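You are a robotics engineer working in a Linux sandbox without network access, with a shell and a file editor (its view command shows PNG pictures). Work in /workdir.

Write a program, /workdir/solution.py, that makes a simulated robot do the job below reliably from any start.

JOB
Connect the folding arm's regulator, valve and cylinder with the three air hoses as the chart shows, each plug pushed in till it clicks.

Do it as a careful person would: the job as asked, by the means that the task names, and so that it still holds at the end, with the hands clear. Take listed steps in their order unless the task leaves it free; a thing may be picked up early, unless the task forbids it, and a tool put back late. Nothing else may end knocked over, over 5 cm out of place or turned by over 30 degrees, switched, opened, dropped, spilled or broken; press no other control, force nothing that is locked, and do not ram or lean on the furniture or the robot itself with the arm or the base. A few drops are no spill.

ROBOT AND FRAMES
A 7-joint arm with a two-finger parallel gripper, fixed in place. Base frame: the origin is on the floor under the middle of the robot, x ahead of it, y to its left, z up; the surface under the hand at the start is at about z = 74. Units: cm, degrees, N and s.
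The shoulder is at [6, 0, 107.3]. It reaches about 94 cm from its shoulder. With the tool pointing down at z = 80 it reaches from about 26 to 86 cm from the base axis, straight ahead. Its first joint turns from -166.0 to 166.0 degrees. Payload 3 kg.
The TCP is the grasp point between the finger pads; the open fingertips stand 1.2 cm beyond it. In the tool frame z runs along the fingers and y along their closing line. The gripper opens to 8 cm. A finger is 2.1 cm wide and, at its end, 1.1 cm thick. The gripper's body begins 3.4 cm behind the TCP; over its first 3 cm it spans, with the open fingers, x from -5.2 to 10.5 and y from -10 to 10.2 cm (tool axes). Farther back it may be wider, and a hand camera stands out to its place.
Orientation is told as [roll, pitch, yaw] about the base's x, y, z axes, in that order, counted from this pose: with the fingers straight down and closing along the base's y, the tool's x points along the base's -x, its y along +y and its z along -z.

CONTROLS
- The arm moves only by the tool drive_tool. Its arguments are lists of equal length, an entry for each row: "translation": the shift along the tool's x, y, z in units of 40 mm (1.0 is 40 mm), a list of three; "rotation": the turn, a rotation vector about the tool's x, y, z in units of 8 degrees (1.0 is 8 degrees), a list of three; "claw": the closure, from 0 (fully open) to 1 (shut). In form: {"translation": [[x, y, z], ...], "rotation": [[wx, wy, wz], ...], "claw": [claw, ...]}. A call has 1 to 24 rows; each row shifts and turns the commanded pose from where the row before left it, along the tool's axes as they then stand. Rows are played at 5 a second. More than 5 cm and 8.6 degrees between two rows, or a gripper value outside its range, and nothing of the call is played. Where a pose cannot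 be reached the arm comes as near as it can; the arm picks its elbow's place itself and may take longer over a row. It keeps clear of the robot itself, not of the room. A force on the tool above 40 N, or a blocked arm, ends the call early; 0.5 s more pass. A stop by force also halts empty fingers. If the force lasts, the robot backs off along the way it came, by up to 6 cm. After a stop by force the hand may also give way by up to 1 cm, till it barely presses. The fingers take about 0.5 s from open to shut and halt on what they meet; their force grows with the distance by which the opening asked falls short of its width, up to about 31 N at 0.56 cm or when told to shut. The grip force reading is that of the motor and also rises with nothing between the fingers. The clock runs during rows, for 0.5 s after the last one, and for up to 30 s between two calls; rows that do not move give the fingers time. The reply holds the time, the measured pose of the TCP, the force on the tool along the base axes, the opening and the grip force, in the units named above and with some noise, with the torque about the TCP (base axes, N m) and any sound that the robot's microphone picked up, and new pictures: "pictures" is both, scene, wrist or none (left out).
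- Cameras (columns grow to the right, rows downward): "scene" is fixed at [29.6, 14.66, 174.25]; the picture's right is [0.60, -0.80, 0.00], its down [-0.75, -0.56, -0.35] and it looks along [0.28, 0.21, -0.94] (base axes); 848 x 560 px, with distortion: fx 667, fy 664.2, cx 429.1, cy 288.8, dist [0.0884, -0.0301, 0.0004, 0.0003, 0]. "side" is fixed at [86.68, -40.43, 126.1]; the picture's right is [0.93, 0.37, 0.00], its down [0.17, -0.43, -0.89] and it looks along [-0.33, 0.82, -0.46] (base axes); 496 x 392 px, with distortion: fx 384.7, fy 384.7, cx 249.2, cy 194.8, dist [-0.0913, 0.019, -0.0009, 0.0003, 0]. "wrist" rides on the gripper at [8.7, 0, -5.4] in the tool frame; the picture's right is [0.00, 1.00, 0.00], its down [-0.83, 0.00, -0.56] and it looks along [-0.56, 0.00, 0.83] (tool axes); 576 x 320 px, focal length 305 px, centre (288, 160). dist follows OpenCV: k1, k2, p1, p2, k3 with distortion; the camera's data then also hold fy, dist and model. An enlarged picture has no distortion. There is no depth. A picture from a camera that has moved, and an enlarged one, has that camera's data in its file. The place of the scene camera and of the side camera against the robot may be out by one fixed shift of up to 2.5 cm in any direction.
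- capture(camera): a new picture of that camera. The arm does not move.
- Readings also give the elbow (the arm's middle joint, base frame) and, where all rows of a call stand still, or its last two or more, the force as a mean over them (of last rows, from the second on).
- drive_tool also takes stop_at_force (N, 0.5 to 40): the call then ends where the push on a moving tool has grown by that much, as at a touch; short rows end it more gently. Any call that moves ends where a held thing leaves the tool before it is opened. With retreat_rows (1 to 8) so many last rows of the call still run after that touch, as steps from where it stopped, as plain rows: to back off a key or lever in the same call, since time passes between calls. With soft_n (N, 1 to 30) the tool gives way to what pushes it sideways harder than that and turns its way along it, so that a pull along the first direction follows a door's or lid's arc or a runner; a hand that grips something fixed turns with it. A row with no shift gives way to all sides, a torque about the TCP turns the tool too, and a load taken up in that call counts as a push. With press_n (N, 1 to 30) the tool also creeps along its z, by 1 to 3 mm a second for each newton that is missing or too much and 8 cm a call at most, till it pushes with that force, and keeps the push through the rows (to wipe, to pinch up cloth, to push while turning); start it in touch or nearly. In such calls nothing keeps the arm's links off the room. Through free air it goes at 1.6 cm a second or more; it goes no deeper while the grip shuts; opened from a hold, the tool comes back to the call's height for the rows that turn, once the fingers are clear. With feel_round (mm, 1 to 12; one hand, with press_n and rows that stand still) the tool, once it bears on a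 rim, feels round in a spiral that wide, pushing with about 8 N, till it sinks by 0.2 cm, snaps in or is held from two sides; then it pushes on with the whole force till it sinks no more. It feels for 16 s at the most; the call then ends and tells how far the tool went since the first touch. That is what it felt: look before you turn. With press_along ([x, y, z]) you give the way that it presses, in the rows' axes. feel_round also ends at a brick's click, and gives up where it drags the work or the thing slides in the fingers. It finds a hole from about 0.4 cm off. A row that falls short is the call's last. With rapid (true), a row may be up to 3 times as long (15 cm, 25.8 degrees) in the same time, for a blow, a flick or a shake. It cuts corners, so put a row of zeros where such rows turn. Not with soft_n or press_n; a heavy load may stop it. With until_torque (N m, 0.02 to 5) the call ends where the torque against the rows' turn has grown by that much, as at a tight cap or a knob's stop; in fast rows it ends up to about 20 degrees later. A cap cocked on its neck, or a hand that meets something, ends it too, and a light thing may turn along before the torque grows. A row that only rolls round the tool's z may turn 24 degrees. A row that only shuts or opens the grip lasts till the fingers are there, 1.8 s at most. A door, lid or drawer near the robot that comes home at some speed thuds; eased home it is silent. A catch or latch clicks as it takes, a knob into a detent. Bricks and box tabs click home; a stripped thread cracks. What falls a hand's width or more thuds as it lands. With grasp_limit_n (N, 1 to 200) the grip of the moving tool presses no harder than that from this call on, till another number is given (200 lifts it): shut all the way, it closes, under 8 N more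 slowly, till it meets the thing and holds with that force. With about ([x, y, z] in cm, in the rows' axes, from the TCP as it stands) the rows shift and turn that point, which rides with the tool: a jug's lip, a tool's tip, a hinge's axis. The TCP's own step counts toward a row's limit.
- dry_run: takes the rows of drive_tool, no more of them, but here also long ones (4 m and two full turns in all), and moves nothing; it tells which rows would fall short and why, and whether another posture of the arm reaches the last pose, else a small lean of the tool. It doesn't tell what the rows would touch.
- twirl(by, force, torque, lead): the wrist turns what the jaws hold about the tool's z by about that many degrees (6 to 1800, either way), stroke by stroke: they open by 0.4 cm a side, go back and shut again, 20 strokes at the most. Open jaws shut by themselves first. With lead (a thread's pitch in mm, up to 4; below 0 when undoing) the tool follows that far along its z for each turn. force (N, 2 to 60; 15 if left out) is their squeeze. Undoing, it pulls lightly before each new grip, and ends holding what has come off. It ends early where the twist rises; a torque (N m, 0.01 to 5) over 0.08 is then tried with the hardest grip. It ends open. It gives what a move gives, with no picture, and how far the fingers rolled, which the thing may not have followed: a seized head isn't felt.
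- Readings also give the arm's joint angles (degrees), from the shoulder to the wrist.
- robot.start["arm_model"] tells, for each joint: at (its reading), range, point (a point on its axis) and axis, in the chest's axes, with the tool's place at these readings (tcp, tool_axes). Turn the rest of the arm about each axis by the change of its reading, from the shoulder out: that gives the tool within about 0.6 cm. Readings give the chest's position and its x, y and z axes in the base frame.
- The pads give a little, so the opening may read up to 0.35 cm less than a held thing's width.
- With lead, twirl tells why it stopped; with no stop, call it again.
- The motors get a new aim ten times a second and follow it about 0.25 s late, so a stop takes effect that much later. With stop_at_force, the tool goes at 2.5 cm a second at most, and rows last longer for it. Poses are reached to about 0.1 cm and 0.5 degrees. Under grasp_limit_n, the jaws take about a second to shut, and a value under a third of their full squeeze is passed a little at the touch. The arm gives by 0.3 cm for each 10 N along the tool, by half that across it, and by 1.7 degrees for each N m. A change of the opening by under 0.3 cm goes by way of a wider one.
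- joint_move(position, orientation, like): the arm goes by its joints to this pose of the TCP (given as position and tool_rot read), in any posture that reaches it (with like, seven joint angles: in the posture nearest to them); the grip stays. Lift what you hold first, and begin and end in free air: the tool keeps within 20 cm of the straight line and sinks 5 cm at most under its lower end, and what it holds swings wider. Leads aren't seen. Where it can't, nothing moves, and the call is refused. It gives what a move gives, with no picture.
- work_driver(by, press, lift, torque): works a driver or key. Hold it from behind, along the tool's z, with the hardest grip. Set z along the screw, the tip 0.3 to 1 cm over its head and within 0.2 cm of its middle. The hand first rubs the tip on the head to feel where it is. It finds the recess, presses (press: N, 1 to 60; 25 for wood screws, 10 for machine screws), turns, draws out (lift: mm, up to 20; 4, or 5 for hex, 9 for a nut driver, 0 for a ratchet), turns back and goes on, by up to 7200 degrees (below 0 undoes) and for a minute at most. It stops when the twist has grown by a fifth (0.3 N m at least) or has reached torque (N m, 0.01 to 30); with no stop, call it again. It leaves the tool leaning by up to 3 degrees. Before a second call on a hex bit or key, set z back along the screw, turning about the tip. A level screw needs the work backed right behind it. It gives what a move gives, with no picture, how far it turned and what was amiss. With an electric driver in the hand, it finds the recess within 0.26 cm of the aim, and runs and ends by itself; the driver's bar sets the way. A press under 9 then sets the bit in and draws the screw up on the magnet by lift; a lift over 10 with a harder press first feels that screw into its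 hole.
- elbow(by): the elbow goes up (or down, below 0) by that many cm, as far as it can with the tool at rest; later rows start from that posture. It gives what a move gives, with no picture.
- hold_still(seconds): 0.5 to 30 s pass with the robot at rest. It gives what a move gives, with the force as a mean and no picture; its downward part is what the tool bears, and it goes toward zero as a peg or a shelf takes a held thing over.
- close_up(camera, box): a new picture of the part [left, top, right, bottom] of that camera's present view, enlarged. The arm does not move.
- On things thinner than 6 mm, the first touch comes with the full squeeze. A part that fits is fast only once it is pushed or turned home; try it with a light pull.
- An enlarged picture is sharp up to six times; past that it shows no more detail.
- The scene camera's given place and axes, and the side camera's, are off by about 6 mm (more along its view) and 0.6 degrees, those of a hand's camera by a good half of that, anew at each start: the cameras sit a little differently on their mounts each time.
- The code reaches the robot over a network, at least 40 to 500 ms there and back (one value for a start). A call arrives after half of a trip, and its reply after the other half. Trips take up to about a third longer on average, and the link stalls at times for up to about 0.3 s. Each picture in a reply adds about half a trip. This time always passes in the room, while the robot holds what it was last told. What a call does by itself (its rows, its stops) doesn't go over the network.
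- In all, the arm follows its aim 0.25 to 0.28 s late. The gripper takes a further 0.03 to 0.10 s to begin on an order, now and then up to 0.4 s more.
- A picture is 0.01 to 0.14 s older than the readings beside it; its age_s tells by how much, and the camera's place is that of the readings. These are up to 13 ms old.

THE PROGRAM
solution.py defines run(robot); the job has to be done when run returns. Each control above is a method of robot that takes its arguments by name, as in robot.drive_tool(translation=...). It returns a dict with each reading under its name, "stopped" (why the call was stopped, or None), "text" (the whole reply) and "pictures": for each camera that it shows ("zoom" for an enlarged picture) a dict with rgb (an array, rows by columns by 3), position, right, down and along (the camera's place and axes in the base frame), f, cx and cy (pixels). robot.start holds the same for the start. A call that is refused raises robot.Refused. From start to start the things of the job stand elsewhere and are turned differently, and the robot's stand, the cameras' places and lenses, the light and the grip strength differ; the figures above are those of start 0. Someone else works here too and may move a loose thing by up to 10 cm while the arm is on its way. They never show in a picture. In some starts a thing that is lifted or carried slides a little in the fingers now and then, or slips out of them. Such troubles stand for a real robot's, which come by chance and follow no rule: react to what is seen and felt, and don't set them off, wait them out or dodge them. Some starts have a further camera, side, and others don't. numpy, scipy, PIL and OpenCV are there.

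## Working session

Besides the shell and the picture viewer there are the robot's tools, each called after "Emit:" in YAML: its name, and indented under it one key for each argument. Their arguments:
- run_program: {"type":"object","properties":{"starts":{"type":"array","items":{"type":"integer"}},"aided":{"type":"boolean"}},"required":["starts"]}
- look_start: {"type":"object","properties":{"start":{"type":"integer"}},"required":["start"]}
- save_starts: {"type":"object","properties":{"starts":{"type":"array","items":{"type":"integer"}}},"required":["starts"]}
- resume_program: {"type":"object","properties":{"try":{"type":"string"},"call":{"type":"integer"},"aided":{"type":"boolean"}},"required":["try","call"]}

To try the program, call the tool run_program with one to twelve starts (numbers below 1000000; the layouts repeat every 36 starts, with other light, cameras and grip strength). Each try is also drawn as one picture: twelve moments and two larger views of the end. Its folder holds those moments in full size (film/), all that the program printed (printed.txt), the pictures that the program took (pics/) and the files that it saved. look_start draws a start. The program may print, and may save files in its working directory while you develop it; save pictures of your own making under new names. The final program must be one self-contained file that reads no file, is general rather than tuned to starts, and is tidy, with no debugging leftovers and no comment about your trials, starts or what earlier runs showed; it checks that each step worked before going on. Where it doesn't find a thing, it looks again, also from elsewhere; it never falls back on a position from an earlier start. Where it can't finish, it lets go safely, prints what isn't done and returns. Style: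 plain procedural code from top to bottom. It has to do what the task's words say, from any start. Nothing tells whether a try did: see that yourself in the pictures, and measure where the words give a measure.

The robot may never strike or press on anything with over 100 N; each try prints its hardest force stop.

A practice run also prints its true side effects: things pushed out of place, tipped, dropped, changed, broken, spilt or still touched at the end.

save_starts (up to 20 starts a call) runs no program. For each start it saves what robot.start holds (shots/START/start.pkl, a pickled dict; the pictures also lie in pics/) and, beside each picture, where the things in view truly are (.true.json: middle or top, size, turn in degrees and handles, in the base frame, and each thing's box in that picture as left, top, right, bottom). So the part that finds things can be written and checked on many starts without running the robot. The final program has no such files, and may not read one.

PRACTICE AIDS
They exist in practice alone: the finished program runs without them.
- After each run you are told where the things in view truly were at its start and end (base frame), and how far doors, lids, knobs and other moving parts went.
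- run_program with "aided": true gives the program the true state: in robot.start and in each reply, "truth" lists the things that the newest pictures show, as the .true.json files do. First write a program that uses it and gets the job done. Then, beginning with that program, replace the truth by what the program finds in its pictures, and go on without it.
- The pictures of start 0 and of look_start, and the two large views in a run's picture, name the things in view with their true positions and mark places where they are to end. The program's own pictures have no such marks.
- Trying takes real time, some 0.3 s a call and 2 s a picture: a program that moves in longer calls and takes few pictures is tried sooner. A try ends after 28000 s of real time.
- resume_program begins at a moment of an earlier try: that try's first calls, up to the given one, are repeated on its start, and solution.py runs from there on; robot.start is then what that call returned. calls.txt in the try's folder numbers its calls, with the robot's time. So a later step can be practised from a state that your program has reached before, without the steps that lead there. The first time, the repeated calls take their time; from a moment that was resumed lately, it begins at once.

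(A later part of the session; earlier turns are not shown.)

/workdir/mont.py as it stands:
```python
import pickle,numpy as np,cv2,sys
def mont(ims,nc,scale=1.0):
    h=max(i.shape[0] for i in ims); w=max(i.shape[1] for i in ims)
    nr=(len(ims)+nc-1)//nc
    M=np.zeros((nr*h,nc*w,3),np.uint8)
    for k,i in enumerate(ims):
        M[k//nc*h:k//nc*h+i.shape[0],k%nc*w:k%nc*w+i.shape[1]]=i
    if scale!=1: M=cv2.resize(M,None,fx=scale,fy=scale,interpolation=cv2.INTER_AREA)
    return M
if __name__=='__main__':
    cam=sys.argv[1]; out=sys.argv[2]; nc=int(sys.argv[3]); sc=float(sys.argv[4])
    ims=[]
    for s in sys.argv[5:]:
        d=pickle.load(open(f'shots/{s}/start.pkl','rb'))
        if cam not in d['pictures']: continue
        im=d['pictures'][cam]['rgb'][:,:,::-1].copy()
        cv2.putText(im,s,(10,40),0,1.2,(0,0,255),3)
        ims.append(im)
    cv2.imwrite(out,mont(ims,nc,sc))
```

Emit:
run_program:
  starts: [0,1,2,3,4,5]
  aided: true

```text
start 0: the program ran to its end; ended at 434 s after 196 calls; force stops 0; side effects: none; picture: runs/012_start0/film.png
truly, at the start (base frame, cm): blue air hose middle [25.8, 45.5, 74.3]; blue hose plug middle [30.0, 60.5, 74.7], turned -55.0 degrees; blue hose plug middle [41.3, 44.0, 74.7], turned -55.0 degrees; red air hose middle [69.4, 11.5, 74.4]; red hose plug middle [74.5, 26.2, 74.7], turned -59.0 degrees; red hose plug middle [84.9, 9.1, 74.7], turned -59.0 degrees; yellow air hose middle [52.8, 25.6, 74.4]; yellow hose plug middle [51.1, 41.2, 74.7], turned -34.0 degrees; yellow hose plug middle [67.7, 30.1, 74.7], turned -34.0 degrees
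truly, at the end (base frame, cm): blue air hose middle [43.7, 46.5, 76.7]; blue hose plug middle [48.0, 59.3, 79.2], turned -45.0 degrees; blue hose plug middle [56.5, 50.8, 79.2], turned -45.0 degrees; red air hose middle [58.4, 31.9, 76.8]; red hose plug middle [62.9, 44.5, 79.2], turned -45.0 degrees; red hose plug middle [71.0, 36.3, 79.2], turned -45.0 degrees; yellow air hose middle [62.6, 30.1, 76.9]; yellow hose plug middle [59.7, 47.6, 79.2], turned -45.0 degrees; yellow hose plug middle [80.2, 27.2, 79.2], turned -45.0 degrees; hose chart middle [88.6, 56.8, 87.3], turned -52.0 degrees
round 1 B(-12,1,12|0.6,22,3.2) A(-6,-26,-13|0.6,22,3.2) UP(-8,-18,12|0.6,20,3.2) OUT(-13,30,-8|0.6,30,3.2) P(-17,10,-10|0.6,22,3.2) DOWN(-11,-45,-15|0.6,20,3.2)
   hover [-12.02   1.38   0.65  11.98  -1.9 ] [0.07 0.05 0.11 0.06 0.08 0.07] [-11.86   1.51   0.76  11.     0.  ]
   gap 1.55
   push [-0.02  0.02  0.01  0.3   0.1  -0.  ] snap
B: clicked
round 2 A(-6,-26,-13|0.6,22,3.2) UP(-8,-18,-0|0.6,20,3.2) P(-17,10,-10|0.6,22,3.2) OUT(-13,30,-8|0.6,30,3.2) DOWN(-11,-45,-14|0.6,20,3.2)
   hover [ -5.97 -25.59   0.74 -13.96  -5.2 ] [0.08 0.06 0.07 0.06 0.05] [ -5.91 -25.56   0.76 -14.     0.  ]
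   gap 1.57
   push [ 0.07  0.01  0.05 -0.1  -0.4   0.1 ] snap
A: clicked
round 3 UP(-8,-18,-1|0.6,20,3.2) P(-17,10,-10|0.6,22,3.2) OUT(-13,30,-9|0.6,30,3.2) DOWN(-12,-35,-46|0.6,20,3.2)
   hover [ -7.73 -18.42   0.69  -1.45  -4.07] [0.09 0.06 0.05 0.07 0.06] [ -7.62 -18.39   0.76  -1.     0.  ]
   gap 1.55
   push [ 0.04  0.    0.04  0.3  -0.2  -0.1 ] snap
UP: clicked
round 4 P(-17,10,-10|0.6,22,3.2) OUT(-13,30,-9|0.6,30,3.2) DOWN(-12,-35,-48|0.6,20,3.2)
   hover [-16.81  10.45   0.68  -9.55  -2.45] [0.08 0.11 0.09 0.18 0.09] [-16.81  10.49   0.76 -10.     0.  ]
   gap 1.57
   push [ 0.08  0.03 -0.    0.2  -0.2  -0.  ] snap
P: clicked
round 5 OUT(-13,30,34|0.6,30,3.2) DOWN(-12,-35,-48|0.6,20,3.2)
   hover [-12.59  30.02   0.69  35.22  -5.6 ] [0.12 0.14 0.16 0.08] [-12.61  30.07   0.76  33.     0.  ]
   gap 1.57
   push [ 0.12  0.06 -0.    0.    0.   -0.3 ] snap
OUT: clicked
round 6 DOWN(-12,-35,-48|0.6,20,3.2)
   hover [-11.61 -34.65   0.73 -48.1   -5.93] [0.11 0.06 0.05 0.06 0.05] [-11.58 -34.58   0.76 -48.     0.  ]
   gap 1.54
   push [ 0.11  0.    0.05  0.6  -0.1  -0.  ] snap
DOWN: clicked
All six plugs have clicked and sit in their ports.

start 1: the program ran to its end; ended at 729 s after 296 calls; force stops 0; side effects: none; picture: runs/012_start1/film.png
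truly, at the start (base frame, cm): blue air hose middle [31.1, 30.2, 74.6]; blue hose plug middle [37.4, 44.3, 74.7], turned -64.0 degrees; blue hose plug middle [46.3, 26.8, 74.8], turned -64.0 degrees; red air hose middle [59.0, -1.2, 74.3]; red hose plug middle [61.3, 14.2, 74.7], turned -49.0 degrees; red hose plug middle [74.6, -0.8, 74.7], turned -49.0 degrees; yellow air hose middle [43.1, 23.8, 74.4]; yellow hose plug middle [46.9, 39.3, 74.7], turned -52.0 degrees; yellow hose plug middle [58.4, 22.9, 74.7], turned -54.0 degrees
truly, at the end (base frame, cm): blue air hose middle [40.2, 35.9, 76.7]; blue hose plug middle [44.5, 48.7, 79.2], turned -45.0 degrees; blue hose plug middle [53.0, 40.2, 79.2], turned -45.0 degrees; red air hose middle [54.4, 21.6, 76.6]; red hose plug middle [59.2, 33.8, 79.2], turned -46.0 degrees; red hose plug middle [67.5, 25.7, 79.2], turned -45.0 degrees; yellow air hose middle [59.0, 19.5, 77.3]; yellow hose plug middle [56.2, 37.0, 79.2], turned -45.0 degrees; yellow hose plug middle [76.6, 16.6, 79.2], turned -46.0 degrees; hose chart middle [80.4, 43.9, 87.3], turned -46.0 degrees
hover [-8.12 21.21  0.66 -1.33 -2.43] [0.1  0.15 0.12 0.13 0.1 ] [-8.18 21.14  0.65 -2.97  0.  ]
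   gap 1.58
   push [ 0.04 -0.04 -0.03 -0.07 -0.1   0.  ] snap
OUT: clicked
round 5 DOWN(-15,-35,-57|0.6,20,3.2) B(-7,1,39|-9.0,22,3.2)
   hover [-14.71 -35.     0.69 -56.63  -5.53] [0.09 0.05 0.07 0.06 0.06] [-14.78 -35.06   0.65 -55.97   0.  ]
   gap 1.55
   push [-1.32  0.08 -0.11 -0.07 -0.7   0.1 ] 
   feel [ 0.04 -0.09  0.04 -0.07 -0.8   0.3 ] snap stopped in row 4: it sank and bears again, or is held from two sides; the commanded pose is now the measured one
DOWN: clicked
round 6 B(-7,1,40|-9.0,22,3.2)
   drag [-10.   -1.2   1.7  37.9  25.    0. ] [-16.8   8.8   1.7  -1.8  25.    0. ] 1.6
   stop: 8: the force on the tool changed by as much a [-10.   -1.1   2.   38.   24.8  -0.1] goal [-10.   -1.2   1.7  37.9  25.    0. ]
B: the fingers did not get hold of its hose
round 7 B(-7,1,41|-9.0,22,3.2)
   drag [-9.9 -1.4  1.7 41.  25.   0. ] [-16.8   8.6   1.7   0.2  25.    0. ] 1.6
   stop: 8: the force on the tool changed by as much a [-9.8 -1.4  2.1 41.2 24.6 -0.1] goal [-9.9 -1.4  1.7 41.  25.   0. ]
B: the fingers did not get hold of its hose
round 8 B(-7,1,41|-9.0,22,3.2)
   drag [-16.   -7.1   1.5  45.8   5.    0. ] [-25.2   8.4   1.5   4.7   5.    0. ] 1.6
   gap 0.52
   stop: 14: the force on the tool changed by as much  [-18.   -3.3   2.8  34.9   5.   -0.6] goal [-25.2   8.4   2.7   4.7   5.    0. ]
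B: its plug is drawn into the open
round 9 B(-8,2,44|-9.0,22,3.2)
   drag [-16.4  -5.9   1.5  50.2   5.    0. ] [-24.   -8.3   1.5   6.5   5.    0. ] 1.6
   gap 0.54
   stop: 11: the force on the tool changed by as much  [-19.2  -6.9   2.8  31.8   5.3  -0.6] goal [-24.   -8.3   2.7   6.5   5.    0. ]
   stop: 4: the force on the tool changed by as much a [-19.1  -6.9   1.5  30.7   5.3  -0.4] goal [-19.2  -6.9   1.5  31.8   5.3  -0.6]
B: its plug is drawn into the open
round 10 B(-9,-3,30|-0.9,22,3.2)
   drag [-14.1  -5.7   1.5  26.7   5.    0. ] [-18.5 -10.7   1.5  26.7   5.    0. ] 1.6
   gap 0.5
B: its plug is drawn into the open
round 11 B(-13,-8,29|0.6,22,3.2)
   hover [-13.03  -7.69   0.61  29.26  -0.5 ] [0.11 0.1  0.08 0.06 0.06 0.09] [-12.95  -7.68   0.65  29.03   0.  ]
   gap 1.57
   push [-1.38  0.04 -0.05  0.03 -0.2   0.1 ] 
   feel [ 0.02 -0.07  0.09 -0.17 -0.9  -0.2 ] snap stopped in row 4: it sank and bears again, or is held from two sides; the commanded pose is now the measured one
B: clicked
All six plugs have clicked and sit in their ports.

start 2: the program ran to its end; ended at 543 s after 213 calls; force stops 0; side effects: none; picture: runs/012_start2/film.png
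truly, at the start (base frame, cm): blue air hose middle [33.0, 36.0, 74.3]; blue hose plug middle [33.5, 51.6, 74.7], turned -42.0 degrees; blue hose plug middle [48.4, 38.3, 74.7], turned -42.0 degrees; red air hose middle [75.3, 2.4, 74.4]; red hose plug middle [75.3, 18.0, 74.7], turned -40.0 degrees; red hose plug middle [90.7, 5.2, 74.7], turned -40.0 degrees; yellow air hose middle [62.1, 20.5, 74.4]; yellow hose plug middle [59.2, 35.8, 74.7], turned -29.0 degrees; yellow hose plug middle [76.6, 26.0, 74.7], turned -29.0 degrees
truly, at the end (base frame, cm): blue air hose middle [47.3, 42.9, 76.7]; blue hose plug middle [51.5, 55.8, 79.2], turned -45.0 degrees; blue hose plug middle [60.0, 47.3, 79.2], turned -45.0 degrees; red air hose middle [61.9, 28.4, 76.8]; red hose plug middle [66.4, 40.9, 79.2], turned -45.0 degrees; red hose plug middle [74.5, 32.8, 79.2], turned -45.0 degrees; yellow air hose middle [66.1, 26.6, 76.9]; yellow hose plug middle [63.2, 44.1, 79.2], turned -45.0 degrees; yellow hose plug middle [83.7, 23.6, 79.2], turned -45.0 degrees; hose chart middle [98.7, 47.7, 87.3], turned -40.0 degrees
round 1 B(-10,-3,16|0.6,22,3.2) P(-16,6,4|0.6,22,3.2) OUT(-17,26,4|0.6,30,3.2) DOWN(-9,-47,5|0.6,30,3.2) A(-11,-27,5|0.0,22,2.4) UP(-5,-22,17|0.6,20,3.2)
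   hover [-10.09  -3.08   0.63  16.08  -3.18] [0.13 0.08 0.07 0.1  0.08 0.09 0.09] [-9.96 -3.09  0.7  16.    0.  ]
   gap 1.58
   push [-0.    0.01  0.04  0.1  -0.4  -0.  ] snap
B: clicked
round 2 A(-11,-27,6|0.6,22,3.2) P(-16,6,4|0.6,22,3.2) OUT(-17,26,4|0.6,30,3.2) UP(-4,-22,-6|0.6,20,3.2) DOWN(-9,-47,-6|-9.0,20,3.2)
   hover [-11.16 -27.     0.63   5.2   -2.7 ] [0.12 0.06 0.05 0.06 0.07] [-11.17 -27.02   0.7    5.     0.  ]
   gap 1.54
   stop: 5: the held thing left the tool; the commande [-11.9 -27.1   8.9   5.1  21.7   0.3] goal [-3.9 -4.5  6.   0.  21.6  0. ]
A: the plug slipped out of the fingers
round 3 P(-16,6,3|0.6,22,3.2) OUT(-17,26,4|0.6,30,3.2) A(-11,-26,7|0.6,22,3.2) UP(-4,-22,-6|0.6,20,3.2) DOWN(-9,-47,-6|-9.0,20,3.2)
   hover [-15.84   6.35   0.69   3.74  -2.45] [0.08 0.14 0.08 0.14 0.09] [-15.83   6.36   0.7    3.     0.  ]
   gap 1.55
   push [ 0.1   0.    0.01 -0.   -0.1  -0.2 ] snap
P: clicked
round 4 OUT(-16,27,36|0.6,30,3.2) A(-11,-26,7|0.6,22,3.2) DOWN(-9,-47,4|0.6,30,3.2) UP(-4,-22,-6|0.6,20,3.2)
   hover [-16.35  27.     0.7   36.64  -3.4 ] [0.12 0.12 0.12 0.09] [-16.36  26.9    0.7   35.     0.  ]
   gap 1.54
   push [ 0.16 -0.03  0.03 -0.1  -0.5  -0.  ] snap
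OUT: clicked
round 5 A(-11,-26,7|0.6,22,3.2) DOWN(-9,-47,6|0.6,30,3.2) UP(-4,-22,-6|0.6,20,3.2)
   hover [-11.31 -26.47   0.65   6.46  -1.71] [0.11 0.07 0.05 0.05 0.08] [-11.24 -26.53   0.7    6.     0.  ]
   gap 1.56
   push [ 0.07  0.01  0.03 -0.    0.   -0.  ] snap
A: clicked
round 6 UP(-4,-22,-6|0.6,20,3.2) DOWN(-11,-34,-44|0.6,20,3.2)
   hover [ -4.34 -22.08   0.55  -6.57  -1.73] [0.08 0.06 0.08 0.06 0.06] [ -4.38 -22.03   0.7   -7.     0.  ]
   gap 1.55
   push [ 0.17 -0.    0.05  0.1   0.    0.5 ] snap
UP: clicked
round 7 DOWN(-12,-34,-47|0.6,20,3.2)
   hover [-11.48 -33.82   0.59 -46.81  -4.05] [0.09 0.06 0.05 0.06 0.06] [-11.53 -33.79   0.7  -47.     0.  ]
   gap 1.54
   push [ 0.14  0.   -0.01  0.2  -0.   -0.1 ] snap
DOWN: clicked
All six plugs have clicked and sit in their ports.

start 3: the program ran to its end; ended at 732 s after 358 calls; force stops 0; side effects: none; picture: runs/012_start3/film.png
truly, at the start (base frame, cm): blue air hose middle [32.7, 29.0, 74.6]; blue hose plug middle [29.9, 43.3, 74.7], turned -34.0 degrees; blue hose plug middle [47.5, 35.3, 74.7], turned -30.0 degrees; red air hose middle [57.3, 8.6, 74.4]; red hose plug middle [66.2, 21.4, 74.7], turned -75.0 degrees; red hose plug middle [71.5, 2.1, 74.7], turned -75.0 degrees; yellow air hose middle [37.1, 23.7, 74.4]; yellow hose plug middle [43.4, 38.1, 74.7], turned -63.0 degrees; yellow hose plug middle [51.8, 20.8, 74.7], turned -60.0 degrees
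truly, at the end (base frame, cm): blue air hose middle [36.7, 39.4, 76.7]; blue hose plug middle [40.9, 52.2, 79.2], turned -45.0 degrees; blue hose plug middle [49.4, 43.8, 79.2], turned -45.0 degrees; red air hose middle [53.8, 18.1, 75.7]; red hose plug middle [55.8, 37.4, 79.2], turned -45.0 degrees; red hose plug middle [69.9, 5.3, 74.7], turned -103.0 degrees; yellow air hose middle [54.8, 17.8, 75.9]; yellow hose plug middle [45.2, 34.6, 74.7], turned -1.0 degrees; yellow hose plug middle [73.1, 20.1, 79.2], turned -45.0 degrees; hose chart middle [79.0, 48.5, 87.3], turned -41.0 degrees
(-15,-40,-30|0.6,20,3.2)
   hover [-15.83 -13.39   0.6  -13.97  -1.91] [0.09 0.1  0.07 0.07 0.07] [-15.79 -13.35   0.7  -14.95   0.  ]
   gap 1.55
   push [ 0.1   0.03  0.04 -0.05 -0.1  -0.1 ] snap
UP: clicked
round 2 P(-8,-0,39|0.6,22,2.4) OUT(-16,18,33|0.6,30,3.2) B(-11,3,44|0.6,22,2.4) DOWN(-15,-40,-30|0.6,20,3.2) A(-5,-23,-30|0.6,22,3.2)
   hover [-8.17 -0.19  0.66 38.68 -2.58] [0.06 0.09 0.08 0.08 0.08 0.06 0.08] [-8.12 -0.23  0.7  39.05  0.  ]
   gap 1.53
   push [ 0.06  0.03  0.05 -0.05 -0.4   0.1 ] snap
P: clicked
round 3 OUT(-15,22,25|0.6,30,3.2) A(-5,-23,-30|0.6,22,3.2) DOWN(-15,-40,-30|0.6,20,3.2) B(-11,2,48|-0.9,22,3.2)
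   hover [-15.27  22.52   0.63  25.55  -2.51] [0.09 0.11 0.08 0.14 0.09] [-15.31  22.51   0.7   24.05   0.  ]
   gap 1.55
   push [ 0.12  0.02  0.01  0.25 -0.2  -0.4 ] snap
OUT: clicked
round 4
Not all plugs are in sight; looking from elsewhere.
round 5
Not all plugs are in sight; looking from elsewhere.
round 6
Not all plugs are in sight; looking from elsewhere.
round 7
Not all plugs are in sight; looking from elsewhere.
round 8
Not all plugs are in sight; looking from elsewhere.
round 9
Not all plugs are in sight; looking from elsewhere.
round 10
Not all plugs are in sight; looking from elsewhere.
round 11
Not all plugs are in sight; looking from elsewhere.
round 12 DOWN(-11,-14,118|0.6,20,3.2)
   hover [-10.56 -14.08  10.59 118.32   6.22] [] [ -5.15 -23.05   0.7  -29.95   0.  ]
DOWN: the fingers did not get hold of the plug
round 13 DOWN(-6,-23,-32|0.3,30,3.2) B(-11,2,50|-0.9,22,3.2)
   hover [ -5.11 -23.04   0.69 -31.52  -8.23] [0.04 0.04 0.04 0.04 0.04 0.03 0.07] [ -5.15 -23.05   0.7  -29.95   0.  ]
DOWN: the plug no longer lies where it was seen
round 14 A(-5,-23,-30|-0.2,30,3.2) DOWN(-15,-41,-33|-0.9,20,3.2)
   drag [ -8.5 -20.9   6.3 -37.6   5.    0. ] [-12.8 -10.2   6.3  -7.6   5.    0. ] 1.6
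A: the fingers did not get hold of its hose
round 15 A(-5,-23,-31|0.3,30,3.2) DOWN(-15,-40,-45|-0.9,20,3.2)
   hover [ -5.14 -23.05   0.75 -30.58  -8.92] [0.05 0.05 0.05 0.05 0.05 0.04 0.05] [ -5.15 -23.05   0.7  -29.95   0.  ]
   gap 1.54
   push [ 0.06  0.    0.03 -0.15 -0.6  -0.2 ] snap
A: clicked
round 16
Not all plugs are in sight; looking from elsewhere.
round 17
Not all plugs are in sight; looking from elsewhere.
round 18
Not all plugs are in sight; looking from elsewhere.
round 19
Not all plugs are in sight; looking from elsewhere.
round 20
Not all plugs are in sight; looking from elsewhere.
Not done: the ports B, UP, DOWN

start 4: the program ran to its end; ended at 503 s after 181 calls; force stops 0; side effects: none; picture: runs/012_start4/film.png
truly, at the start (base frame, cm): blue air hose middle [23.6, 50.3, 74.4]; blue hose plug middle [29.3, 64.8, 74.7], turned -61.0 degrees; blue hose plug middle [38.9, 47.3, 74.7], turned -61.0 degrees; red air hose middle [42.4, 14.4, 73.7]; red hose plug middle [50.1, 27.9, 74.7], turned -69.0 degrees; red hose plug middle [57.0, 9.1, 74.8], turned -70.0 degrees; yellow air hose middle [48.9, 23.4, 74.5]; yellow hose plug middle [44.3, 38.4, 74.7], turned -22.0 degrees; yellow hose plug middle [62.7, 30.6, 74.7], turned -23.0 degrees
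truly, at the end (base frame, cm): blue air hose middle [36.6, 46.6, 76.7]; blue hose plug middle [40.9, 59.3, 79.2], turned -45.0 degrees; blue hose plug middle [49.4, 50.8, 79.1], turned -45.0 degrees; red air hose middle [51.4, 31.7, 76.7]; red hose plug middle [55.8, 44.5, 79.2], turned -45.0 degrees; red hose plug middle [63.9, 36.3, 79.1], turned -45.0 degrees; yellow air hose middle [55.6, 30.1, 76.9]; yellow hose plug middle [52.6, 47.6, 79.2], turned -45.0 degrees; yellow hose plug middle [73.1, 27.1, 79.2], turned -46.0 degrees; hose chart middle [84.7, 53.1, 87.3], turned -42.0 degrees
round 1 UP(-6,-19,23|0.6,20,3.2) B(-14,-1,24|0.6,22,3.2) P(-11,10,-16|0.6,22,3.2) OUT(-6,29,-18|0.6,30,3.2) A(-17,-12,-24|0.6,22,3.2) DOWN(-25,-30,-25|0.6,20,3.2)
   hover [ -6.27 -19.28   0.69  22.16  -1.94] [0.11 0.09 0.1  0.09 0.07] [ -6.09 -19.28   0.74  21.99   0.  ]
   gap 1.52
   push [-0.02 -0.02  0.04 -0.11 -0.6   0.5 ] snap
UP: clicked
round 2 B(-13,-1,41|0.6,22,3.2) P(-11,10,-16|0.6,22,3.2) DOWN(-25,-30,-25|0.6,20,3.2) A(-17,-12,-24|0.6,22,3.2) OUT(-6,29,-18|-0.7,30,3.2)
   hover [-13.43  -1.03   0.68  41.18  -1.91] [0.08 0.09 0.09 0.09 0.08 0.09 0.1 ] [-13.27  -0.95   0.74  40.99  -1.  ]
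   gap 1.53
   push [ 0.02 -0.01  0.04 -0.11  0.1  -0.  ] snap
B: clicked
round 3 P(-11,10,-16|0.6,22,3.2) DOWN(-25,-30,-25|0.6,20,3.2) A(-17,-12,-23|-0.5,22,3.2) OUT(-6,29,-17|-0.8,30,3.2)
   hover [-11.26   9.51   0.71 -15.72  -4.36] [0.09 0.08 0.08 0.14 0.07] [-11.11   9.49   0.74 -16.01   0.  ]
   gap 1.51
   push [ 0.07 -0.02  0.05  0.09 -0.4  -0.  ] snap
P: clicked
round 4 OUT(-5,28,15|0.6,30,3.2) DOWN(-25,-30,-25|0.6,20,3.2) A(-17,-12,-23|-0.5,22,3.2)
   hover [-5.43 28.35  0.72 15.14 -3.12] [0.1  0.08 0.1  0.12 0.08] [-5.31 28.34  0.74 13.99  0.  ]
   gap 1.56
   push [ 0.06 -0.02  0.04  0.19  0.1  -0.3 ] snap
OUT: clicked
round 5 DOWN(-25,-30,-25|0.6,20,3.2) A(-17,-12,-24|-0.5,22,3.2)
   hover [-25.4  -30.28   0.79 -24.97  -0.11] [0.07 0.06 0.04 0.04 0.06] [-25.32 -30.29   0.84 -25.01   2.  ]
   gap 1.54
   push [ 0.04 -0.02 -0.12  0.09  0.1  -0.1 ] snap
DOWN: clicked
round 6 A(-12,1,11|0.0,22,2.4)
   hover [-11.95   0.85   0.7   11.23  -3.39] [0.06 0.05 0.06 0.08 0.07 0.1  0.06] [-11.76   0.84   0.74  10.99   0.  ]
   gap 1.55
   push [ 0.   -0.02  0.04 -0.31 -0.3   0.  ] snap
A: clicked
All six plugs have clicked and sit in their ports.

start 5: the program ran to its end; ended at 512 s after 201 calls; force stops 1, the hardest at 55 N; side effects: none; picture: runs/012_start5/film.png
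truly, at the start (base frame, cm): blue air hose middle [26.6, 57.5, 74.4]; blue hose plug middle [34.1, 71.2, 74.7], turned -68.0 degrees; blue hose plug middle [41.5, 52.6, 74.7], turned -68.0 degrees; red air hose middle [68.3, 3.4, 74.4]; red hose plug middle [61.6, 17.4, 74.7], turned -14.0 degrees; red hose plug middle [81.0, 12.5, 74.7], turned -14.0 degrees; yellow air hose middle [45.4, 25.6, 74.4]; yellow hose plug middle [43.5, 41.1, 74.7], turned -33.0 degrees; yellow hose plug middle [60.3, 30.2, 74.7], turned -33.0 degrees
truly, at the end (base frame, cm): blue air hose middle [40.1, 43.1, 76.7]; blue hose plug middle [44.5, 55.8, 79.2], turned -46.0 degrees; blue hose plug middle [53.0, 47.3, 79.2], turned -45.0 degrees; red air hose middle [54.7, 28.2, 77.8]; red hose plug middle [59.3, 40.9, 79.2], turned -45.0 degrees; red hose plug middle [67.5, 32.8, 79.2], turned -45.0 degrees; yellow air hose middle [58.7, 29.0, 80.7]; yellow hose plug middle [56.1, 44.0, 79.2], turned -45.0 degrees; yellow hose plug middle [76.5, 23.5, 79.1], turned -45.0 degrees; hose chart middle [82.3, 52.9, 87.3], turned -43.0 degrees
round 1 B(-12,7,13|0.6,22,3.2) UP(-8,-13,12|0.6,20,3.2) P(-6,16,-24|0.6,22,3.2) A(-16,-23,34|0.6,22,3.2) DOWN(-6,-40,37|-0.4,20,3.2) OUT(2,35,-11|-0.8,30,3.2)
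   hover [-12.34   6.76   0.67  12.84  -2.7 ] [0.05 0.1  0.06 0.11 0.06] [-12.26   6.76   0.75  12.01   0.  ]
   gap 1.55
   push [ 0.04 -0.04  0.1   0.41 -0.5   0.1 ] snap
B: clicked
round 2 P(-6,16,-24|0.6,22,3.2) UP(-8,-15,9|0.6,20,3.2) A(-16,-23,33|0.6,22,3.2) DOWN(-6,-40,35|-0.7,20,3.2) OUT(2,35,-11|-0.9,30,3.2)
   hover [ -5.6   16.51   0.65 -22.61  -1.54] [0.08 0.1  0.09 0.2  0.08] [ -5.53  16.43   0.75 -22.99   0.  ]
   gap 1.57
   push [ 0.05  0.01  0.02 -0.19 -0.3   0.  ] snap
P: clicked
round 3 UP(-8,-15,9|0.6,20,3.2) OUT(-2,30,20|0.6,30,3.2) A(-16,-23,33|0.6,22,3.2) DOWN(-6,-40,34|-0.5,20,3.2)
   hover [ -7.6  -14.57   0.66   8.46  -2.36] [0.07 0.07 0.08 0.08 0.07 0.06] [ -7.45 -14.58   0.75   8.01   0.  ]
   gap 1.56
   push [-0.01 -0.05 -0.07  0.21 -0.1  -0.  ] snap
UP: clicked
round 4 OUT(-2,30,23|0.6,30,3.2) A(-16,-23,32|0.2,16,3.2) DOWN(-6,-40,35|-0.8,20,3.2)
   hover [ -1.81  29.89   0.8   20.94 -10.96] [0.1  0.11 0.1  0.18 0.07] [-1.65 29.95  0.75 16.01  0.  ]
   gap 1.54
   push [-1.39 -0.19 -0.    0.01 -0.26  0.  ] 
   feel [-0.66 -0.03 -0.35  0.71 -0.66 -0.1 ]  stopped in row 4: it sank and bears again, or is held from two sides; the commanded pose is now the measured one
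   feel [-0.03  0.05  0.28 -0.09  0.74 -0.7 ] snap stopped in row 4: it sank and bears again, or is held from two sides; the commanded pose is now the measured one
OUT: clicked
round 5 A(-16,-23,32|0.4,16,3.2) DOWN(-6,-40,35|-0.4,20,3.2)
   hover [-16.31 -22.79   0.71  31.53  -1.49] [0.06 0.08 0.07 0.05 0.06] [-16.19 -22.86   0.75  31.01   0.  ]
   gap 1.53
   push [ 0.1  -0.01  0.01 -0.19 -0.2   0.3 ] snap
A: clicked
   stop: 4: the force on the tool passed its limit at  [-4.  -5.4 17.7  0.1 13.3 -1.8] goal [-2.9 -4.7 24.  -0.1 15.6 -0.2]
round 6 DOWN(-8,-34,-36|0.4,20,3.2)
   hover [ -8.14 -33.57   0.74 -35.96  -4.23] [0.07 0.07 0.06 0.05 0.06] [ -8.05 -33.59   0.75 -35.99   0.  ]
   gap 1.53
   push [ 0.09  0.01  0.02  0.01  0.1  -0.1 ] snap
DOWN: clicked
All six plugs have clicked and sit in their ports.
```

```bash
cd /workdir; grep -n "survey\|unwo\|stop" runs/012_start3/notes.txt | head -30; python3 - <<'E'
import pickle
for n in (3,4,5):
  d=pickle.load(open(f'/workdir/runs/012_start3/scene0{n}.pkl','rb'))
  for v in d['views']: print(n,v['place'].round(1),v['axes'][2].round(2))
E
sed -n 95,125p runs/012_start3/calls.txt | cut -c1-200; python3 vs.py 012_start5 23 5 6 7
```

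```text
6:   unwound [18.8, -20.6, -2.0, 139.2, -2.2, 63.5, -27.1] None
20:^ survey 1 t 65.3 [31.6, 13.5, 12.1, 101.2, -2.8, 65.4, -90.6]
22:   stop: 14: the force on the tool changed by as much  [ -1.8 -29.    6.2  -0.   19.7  -0.1] goal [ -1.1 -29.    6.2   0.   19.8   0. ]
34:^ survey 2 t 137.4 [26.1, 14.5, 18.6, 99.9, -5.5, 66.4, -88.9]
36:   stop: 14: the force on the tool changed by as much  [-1.9  4.5  6.1 -0.  21.3  0.1] goal [-1.1  4.5  6.1  0.  21.7  0. ]
48:^ survey 3 t 201.8 [74.4, 16.8, -35.4, 99.6, 10.2, 67.2, -98.7]
50:   stop: 14: the force on the tool changed by as much  [-1.8 16.5  6.3  0.3 29.9 -0.4] goal [-1.1 16.5  6.2  0.  30.1  0. ]
63:^ survey 4 t 257.8 [48.5, 20.4, 9.2, 101.3, 164.8, -32.9, -157.4]
76:^ survey 5 t 278.0 [40.4, 16.0, 16.6, 106.6, 164.8, -33.0, -158.8]
89:^ survey 6 t 300.1 [26.7, 15.4, 27.4, 108.8, 164.8, -32.8, -164.0]
102:^ survey 7 t 321.1 [24.5, 13.8, 28.6, 111.0, 164.8, -32.2, -163.2]
115:^ survey 8 t 341.8 [15.0, 10.8, 37.8, 114.5, 164.8, -32.3, -163.2]
128:^ survey 9 t 362.9 [14.8, 10.9, 37.6, 114.3, 164.7, -32.5, -162.9]
141:^ survey 10 t 385.4 [14.8, 10.7, 37.4, 114.3, 164.4, -32.7, -161.8]
154:^ survey 11 t 407.7 [13.1, 10.1, 38.8, 114.7, 164.7, -32.6, -162.0]
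168:^ survey 12 t 428.8 [13.0, 10.1, 38.5, 114.5, 164.5, -32.8, -161.3]
191:^ survey 13 t 475.1 [9.2, 17.9, 31.9, 111.3, 162.5, -32.8, -184.2]
204:^ survey 14 t 518.3 [13.8, 30.3, 13.3, 96.6, 164.5, -32.5, -163.1]
218:^ survey 15 t 561.0 [12.5, 32.1, 18.1, 103.3, 162.0, -33.0, -157.9]
220:   stop: 14: the force on the tool changed by as much  [-1.8 -4.5  6.3 -0.1 29.3 -0.2] goal [-1.  -4.5  6.3  0.  29.9  0. ]
231:^ survey 16 t 623.4 [15.3, 22.8, 27.3, 100.3, 162.9, -32.7, -170.2]
247:^ survey 17 t 641.3 [13.2, 17.9, 29.6, 105.8, 164.5, -33.0, -170.2]
263:^ survey 18 t 663.5 [12.9, 16.3, 29.8, 108.0, 164.2, -32.7, -168.6]
280:^ survey 19 t 686.0 [6.7, 14.4, 34.7, 110.4, 164.5, -32.5, -169.7]
297:^ survey 20 t 708.3 [4.3, 12.5, 37.8, 111.9, 164.8, -32.8, -168.9]
313:^ survey 21 t 731.1 [3.0, 11.6, 38.7, 112.6, 164.8, -32.3, -168.4]
3 [-0.1  5.  38.4] [-0.   -0.57 -0.82]
3 [-25.1 -33.5  42.3] [ 0.32 -0.08 -0.94]
3 [-33.6 -16.3  39.5] [ 0.53 -0.   -0.85]
3 [-18.    4.4  43.6] [ 0.17 -0.   -0.99]
3 [-33.6  22.5  39.5] [ 0.52  0.09 -0.85]
3 [ 0.  -6.9 38.4] [ 0.    0.57 -0.83]
4 [-13.7  16.3  24.4] [ 0.9  -0.06 -0.44]
4 [-14.3  14.4  24.7] [ 0.89 -0.06 -0.45]
4 [-15.5  12.8  25.2] [ 0.88 -0.06 -0.47]
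4 [-15.6  12.7  25.2] [ 0.88 -0.06 -0.47]
4 [-16.2  12.9  25.4] [ 0.88 -0.05 -0.47]
4 [-16.1  12.   25.5] [ 0.88 -0.   -0.48]
5 [-16.1  12.   25.5] [ 0.88 -0.01 -0.47]
5 [-16.6  11.3  25.9] [ 0.88 -0.02 -0.48]
5 [-17.3  10.6  26.2] [ 0.88 -0.02 -0.48]
5 [-17.6  10.5  26.1] [ 0.88 -0.01 -0.48]
5 [-18.6  11.   26.6] [ 0.87 -0.01 -0.49]
5 [-18.6  10.7  26.7] [ 0.87  0.01 -0.49]
95 244.2 s drive_tool
96 246.0 s drive_tool
97 247.3 s drive_tool
98 247.6 s capture
99 249.3 s drive_tool
100 249.7 s capture
101 251.5 s drive_tool
102 251.9 s capture
103 253.7 s drive_tool
104 254.0 s capture
105 255.7 s drive_tool
106 256.1 s capture
107 257.8 s drive_tool
108 258.1 s capture
109 267.2 s drive_tool
110 267.6 s capture
111 269.4 s drive_tool
112 269.8 s capture
113 271.5 s drive_tool
114 271.9 s capture
115 273.7 s drive_tool
116 274.0 s capture
117 275.9 s drive_tool
118 276.2 s capture
119 278.0 s drive_tool
120 278.3 s capture
121 288.9 s drive_tool
122 289.3 s capture
123 291.1 s drive_tool
124 291.4 s capture
125 293.3 s drive_tool
```

View /workdir/v/a.png

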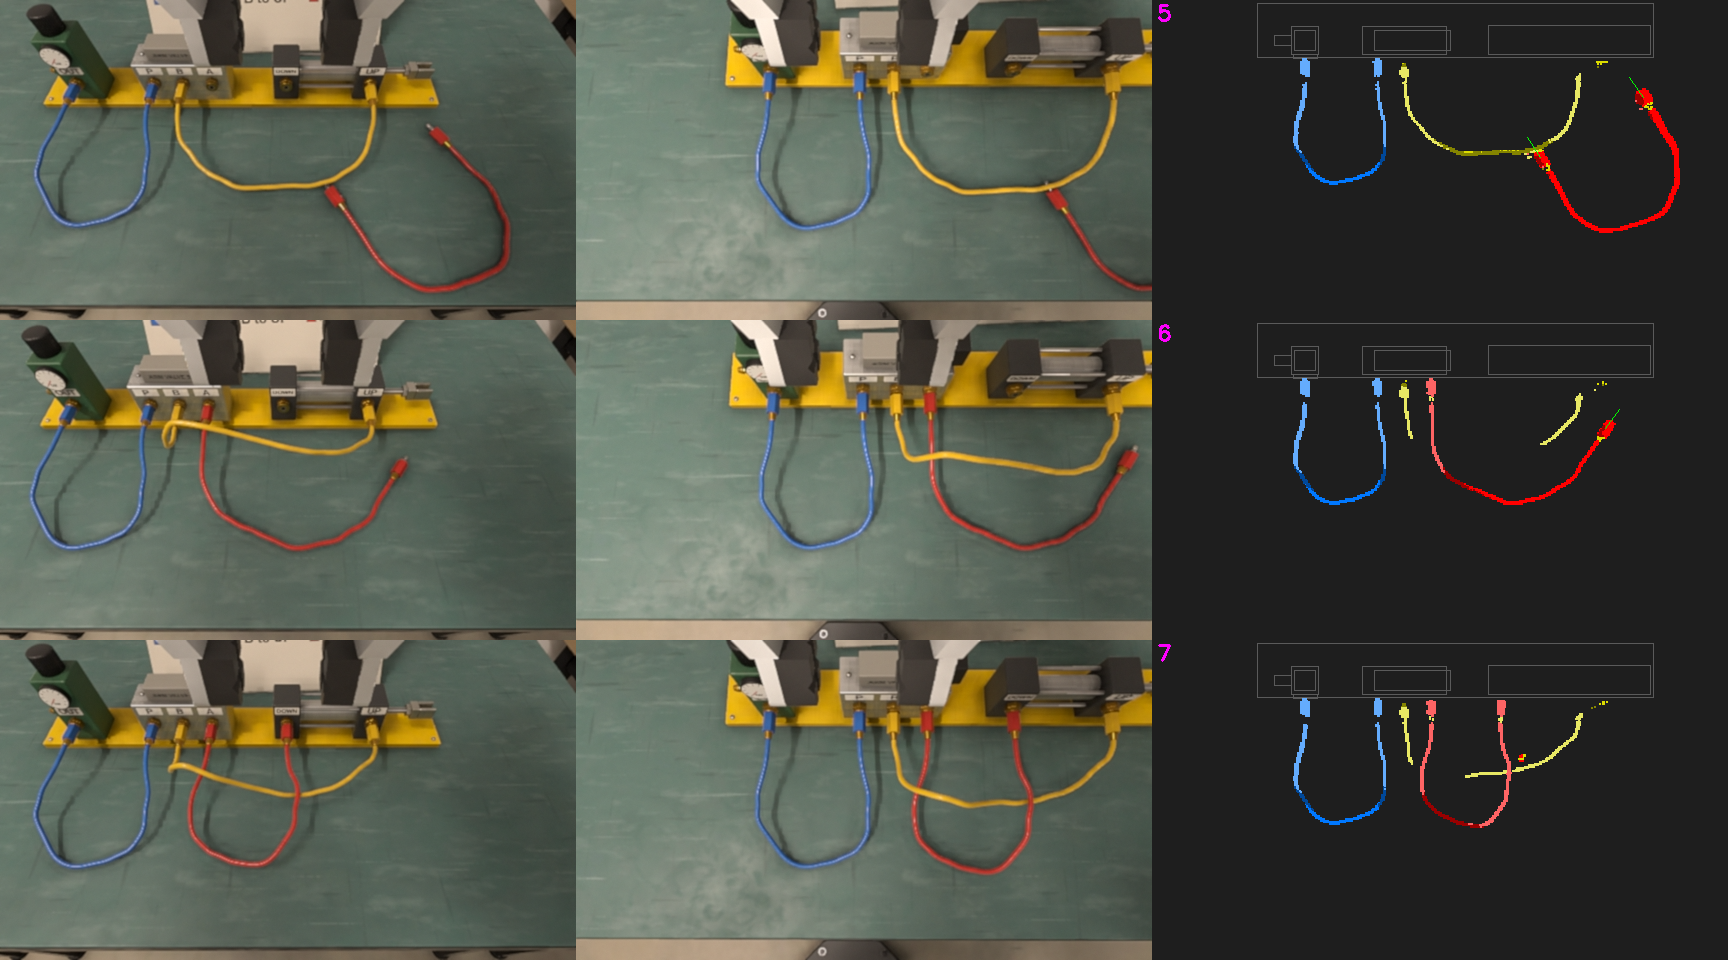

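```bash
cd /workdir && ls runs/012_start5/ runs/012_start5/pics | head -40; python3 - <<'E'
import pickle,cv2
from mont import mont
ims=[]
for n in (1,2,3,4,5,6):
    d=pickle.load(open(f'/workdir/runs/012_start5/held0{n}.pkl','rb')); ims.append(d['view']['rgb'][::-1,::-1,::-1].copy())
cv2.imwrite('v/a.png',mont(ims,3))
E
```

```text
runs/012_start5/:
calls.txt
film
film.png
held01.pkl
held02.pkl
held03.pkl
held04.pkl
held05.pkl
held06.pkl
notes.txt
pics
printed.txt
scene01.pkl
scene02.pkl
scene03.pkl
scene04.pkl
scene05.pkl
scene06.pkl
scene07.pkl
solution.py

runs/012_start5/pics:
000_scene.json
000_scene.png
000_side.json
000_side.png
000_wrist.json
000_wrist.png
001_scene.json
001_scene.png
003_wrist.json
003_wrist.png
006_wrist.json
006_wrist.png
008_wrist.json
008_wrist.png
011_wrist.json
011_wrist.png
013_wrist.json
```

View /workdir/v/a.png

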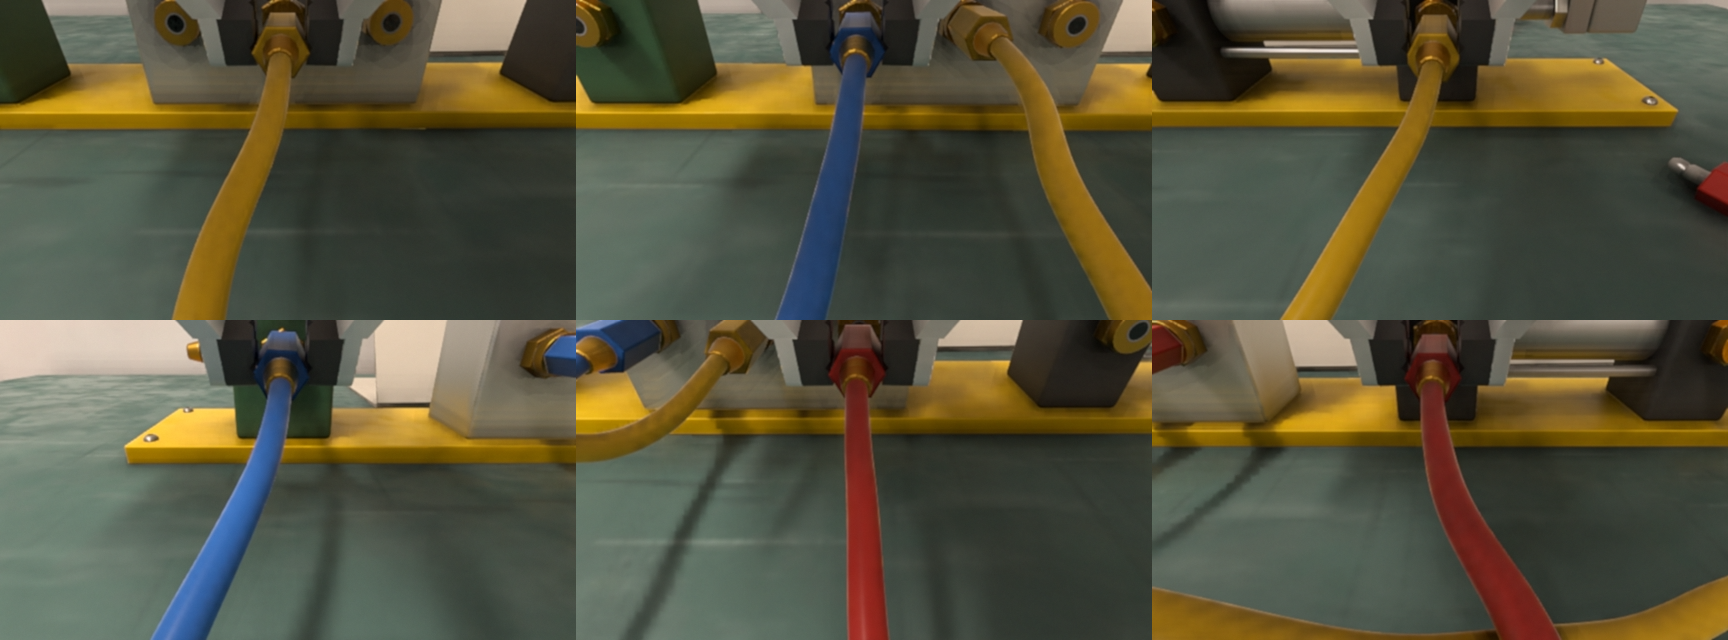

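View /workdir/runs/012_start5/film.png

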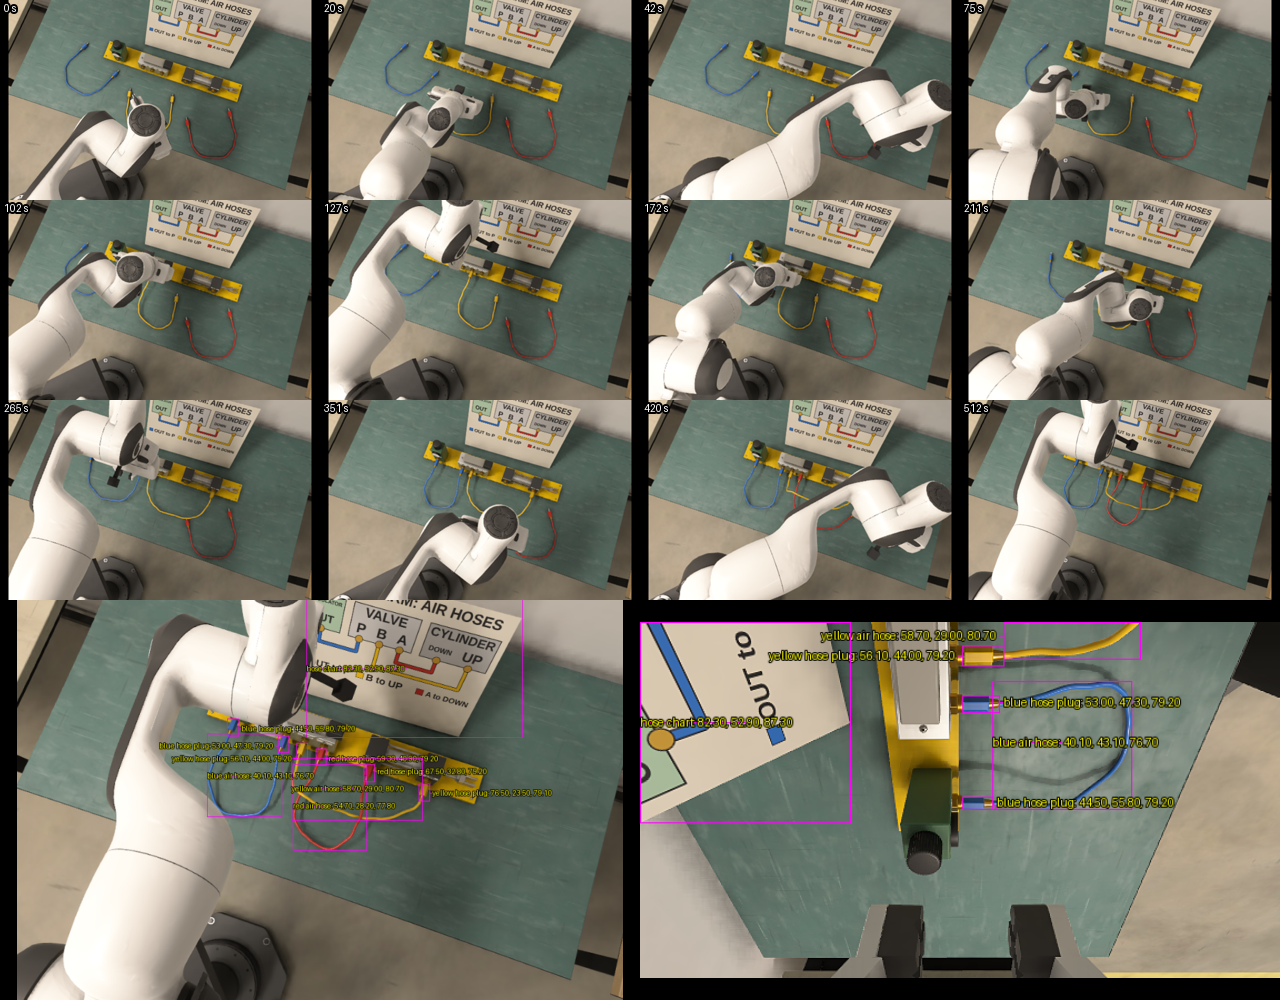

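```bash
cd /workdir && grep -E "^round|^[A-Z]+:" runs/012_start1/printed.txt | head -12;  python3 vs.py 012_start1 23 2 3 4 6 8; grep -n "" runs/012_start5/calls.txt | sed -n 140,160p
```

```text
round 1 P(-15,-0,-18|0.6,22,3.2) UP(-10,-12,-9|0.6,20,3.2) A(-14,-20,-3|0.6,22,3.2) OUT(-9,18,-19|0.6,30,3.2) B(-6,8,-5|0.6,22,3.2) DOWN(-15,-40,-4|0.6,20,3.2)
P: clicked
round 2 A(-14,-20,-3|0.6,22,3.2) UP(-10,-12,-9|0.6,20,3.2) OUT(-8,21,-2|0.6,30,3.2) B(-6,8,-5|0.6,22,3.2) DOWN(-15,-40,-3|0.6,20,3.2)
A: clicked
round 3 UP(-10,-12,-9|0.6,20,3.2) OUT(-8,21,-1|0.6,30,3.2) B(-6,8,-5|0.6,22,3.2) DOWN(-15,-35,-56|0.6,20,3.2)
UP: clicked
round 4 OUT(-8,21,-2|0.6,30,3.2) DOWN(-15,-35,-56|0.6,20,3.2) B(-7,1,40|-9.0,22,3.2)
OUT: clicked
round 5 DOWN(-15,-35,-57|0.6,20,3.2) B(-7,1,39|-9.0,22,3.2)
DOWN: clicked
round 6 B(-7,1,40|-9.0,22,3.2)
B: the fingers did not get hold of its hose
140:140 350.6 s drive_tool
141:141 350.9 s capture
142:142 354.2 s drive_tool
143:143 354.5 s capture
144:144 357.9 s drive_tool
145:145 358.2 s capture
146:146 362.7 s drive_tool
147:147 363.0 s capture
148:148 370.7 s drive_tool
149:149 373.6 s drive_tool
150:150 373.9 s capture
151:151 377.4 s drive_tool
152:152 378.4 s drive_tool
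153:153 380.8 s drive_tool
154:154 382.5 s drive_tool
155:155 397.2 s drive_tool
156:156 398.3 s drive_tool
157:157 398.6 s capture
158:158 402.6 s drive_tool
159:159 405.0 s drive_tool
160:160 407.9 s drive_tool
```

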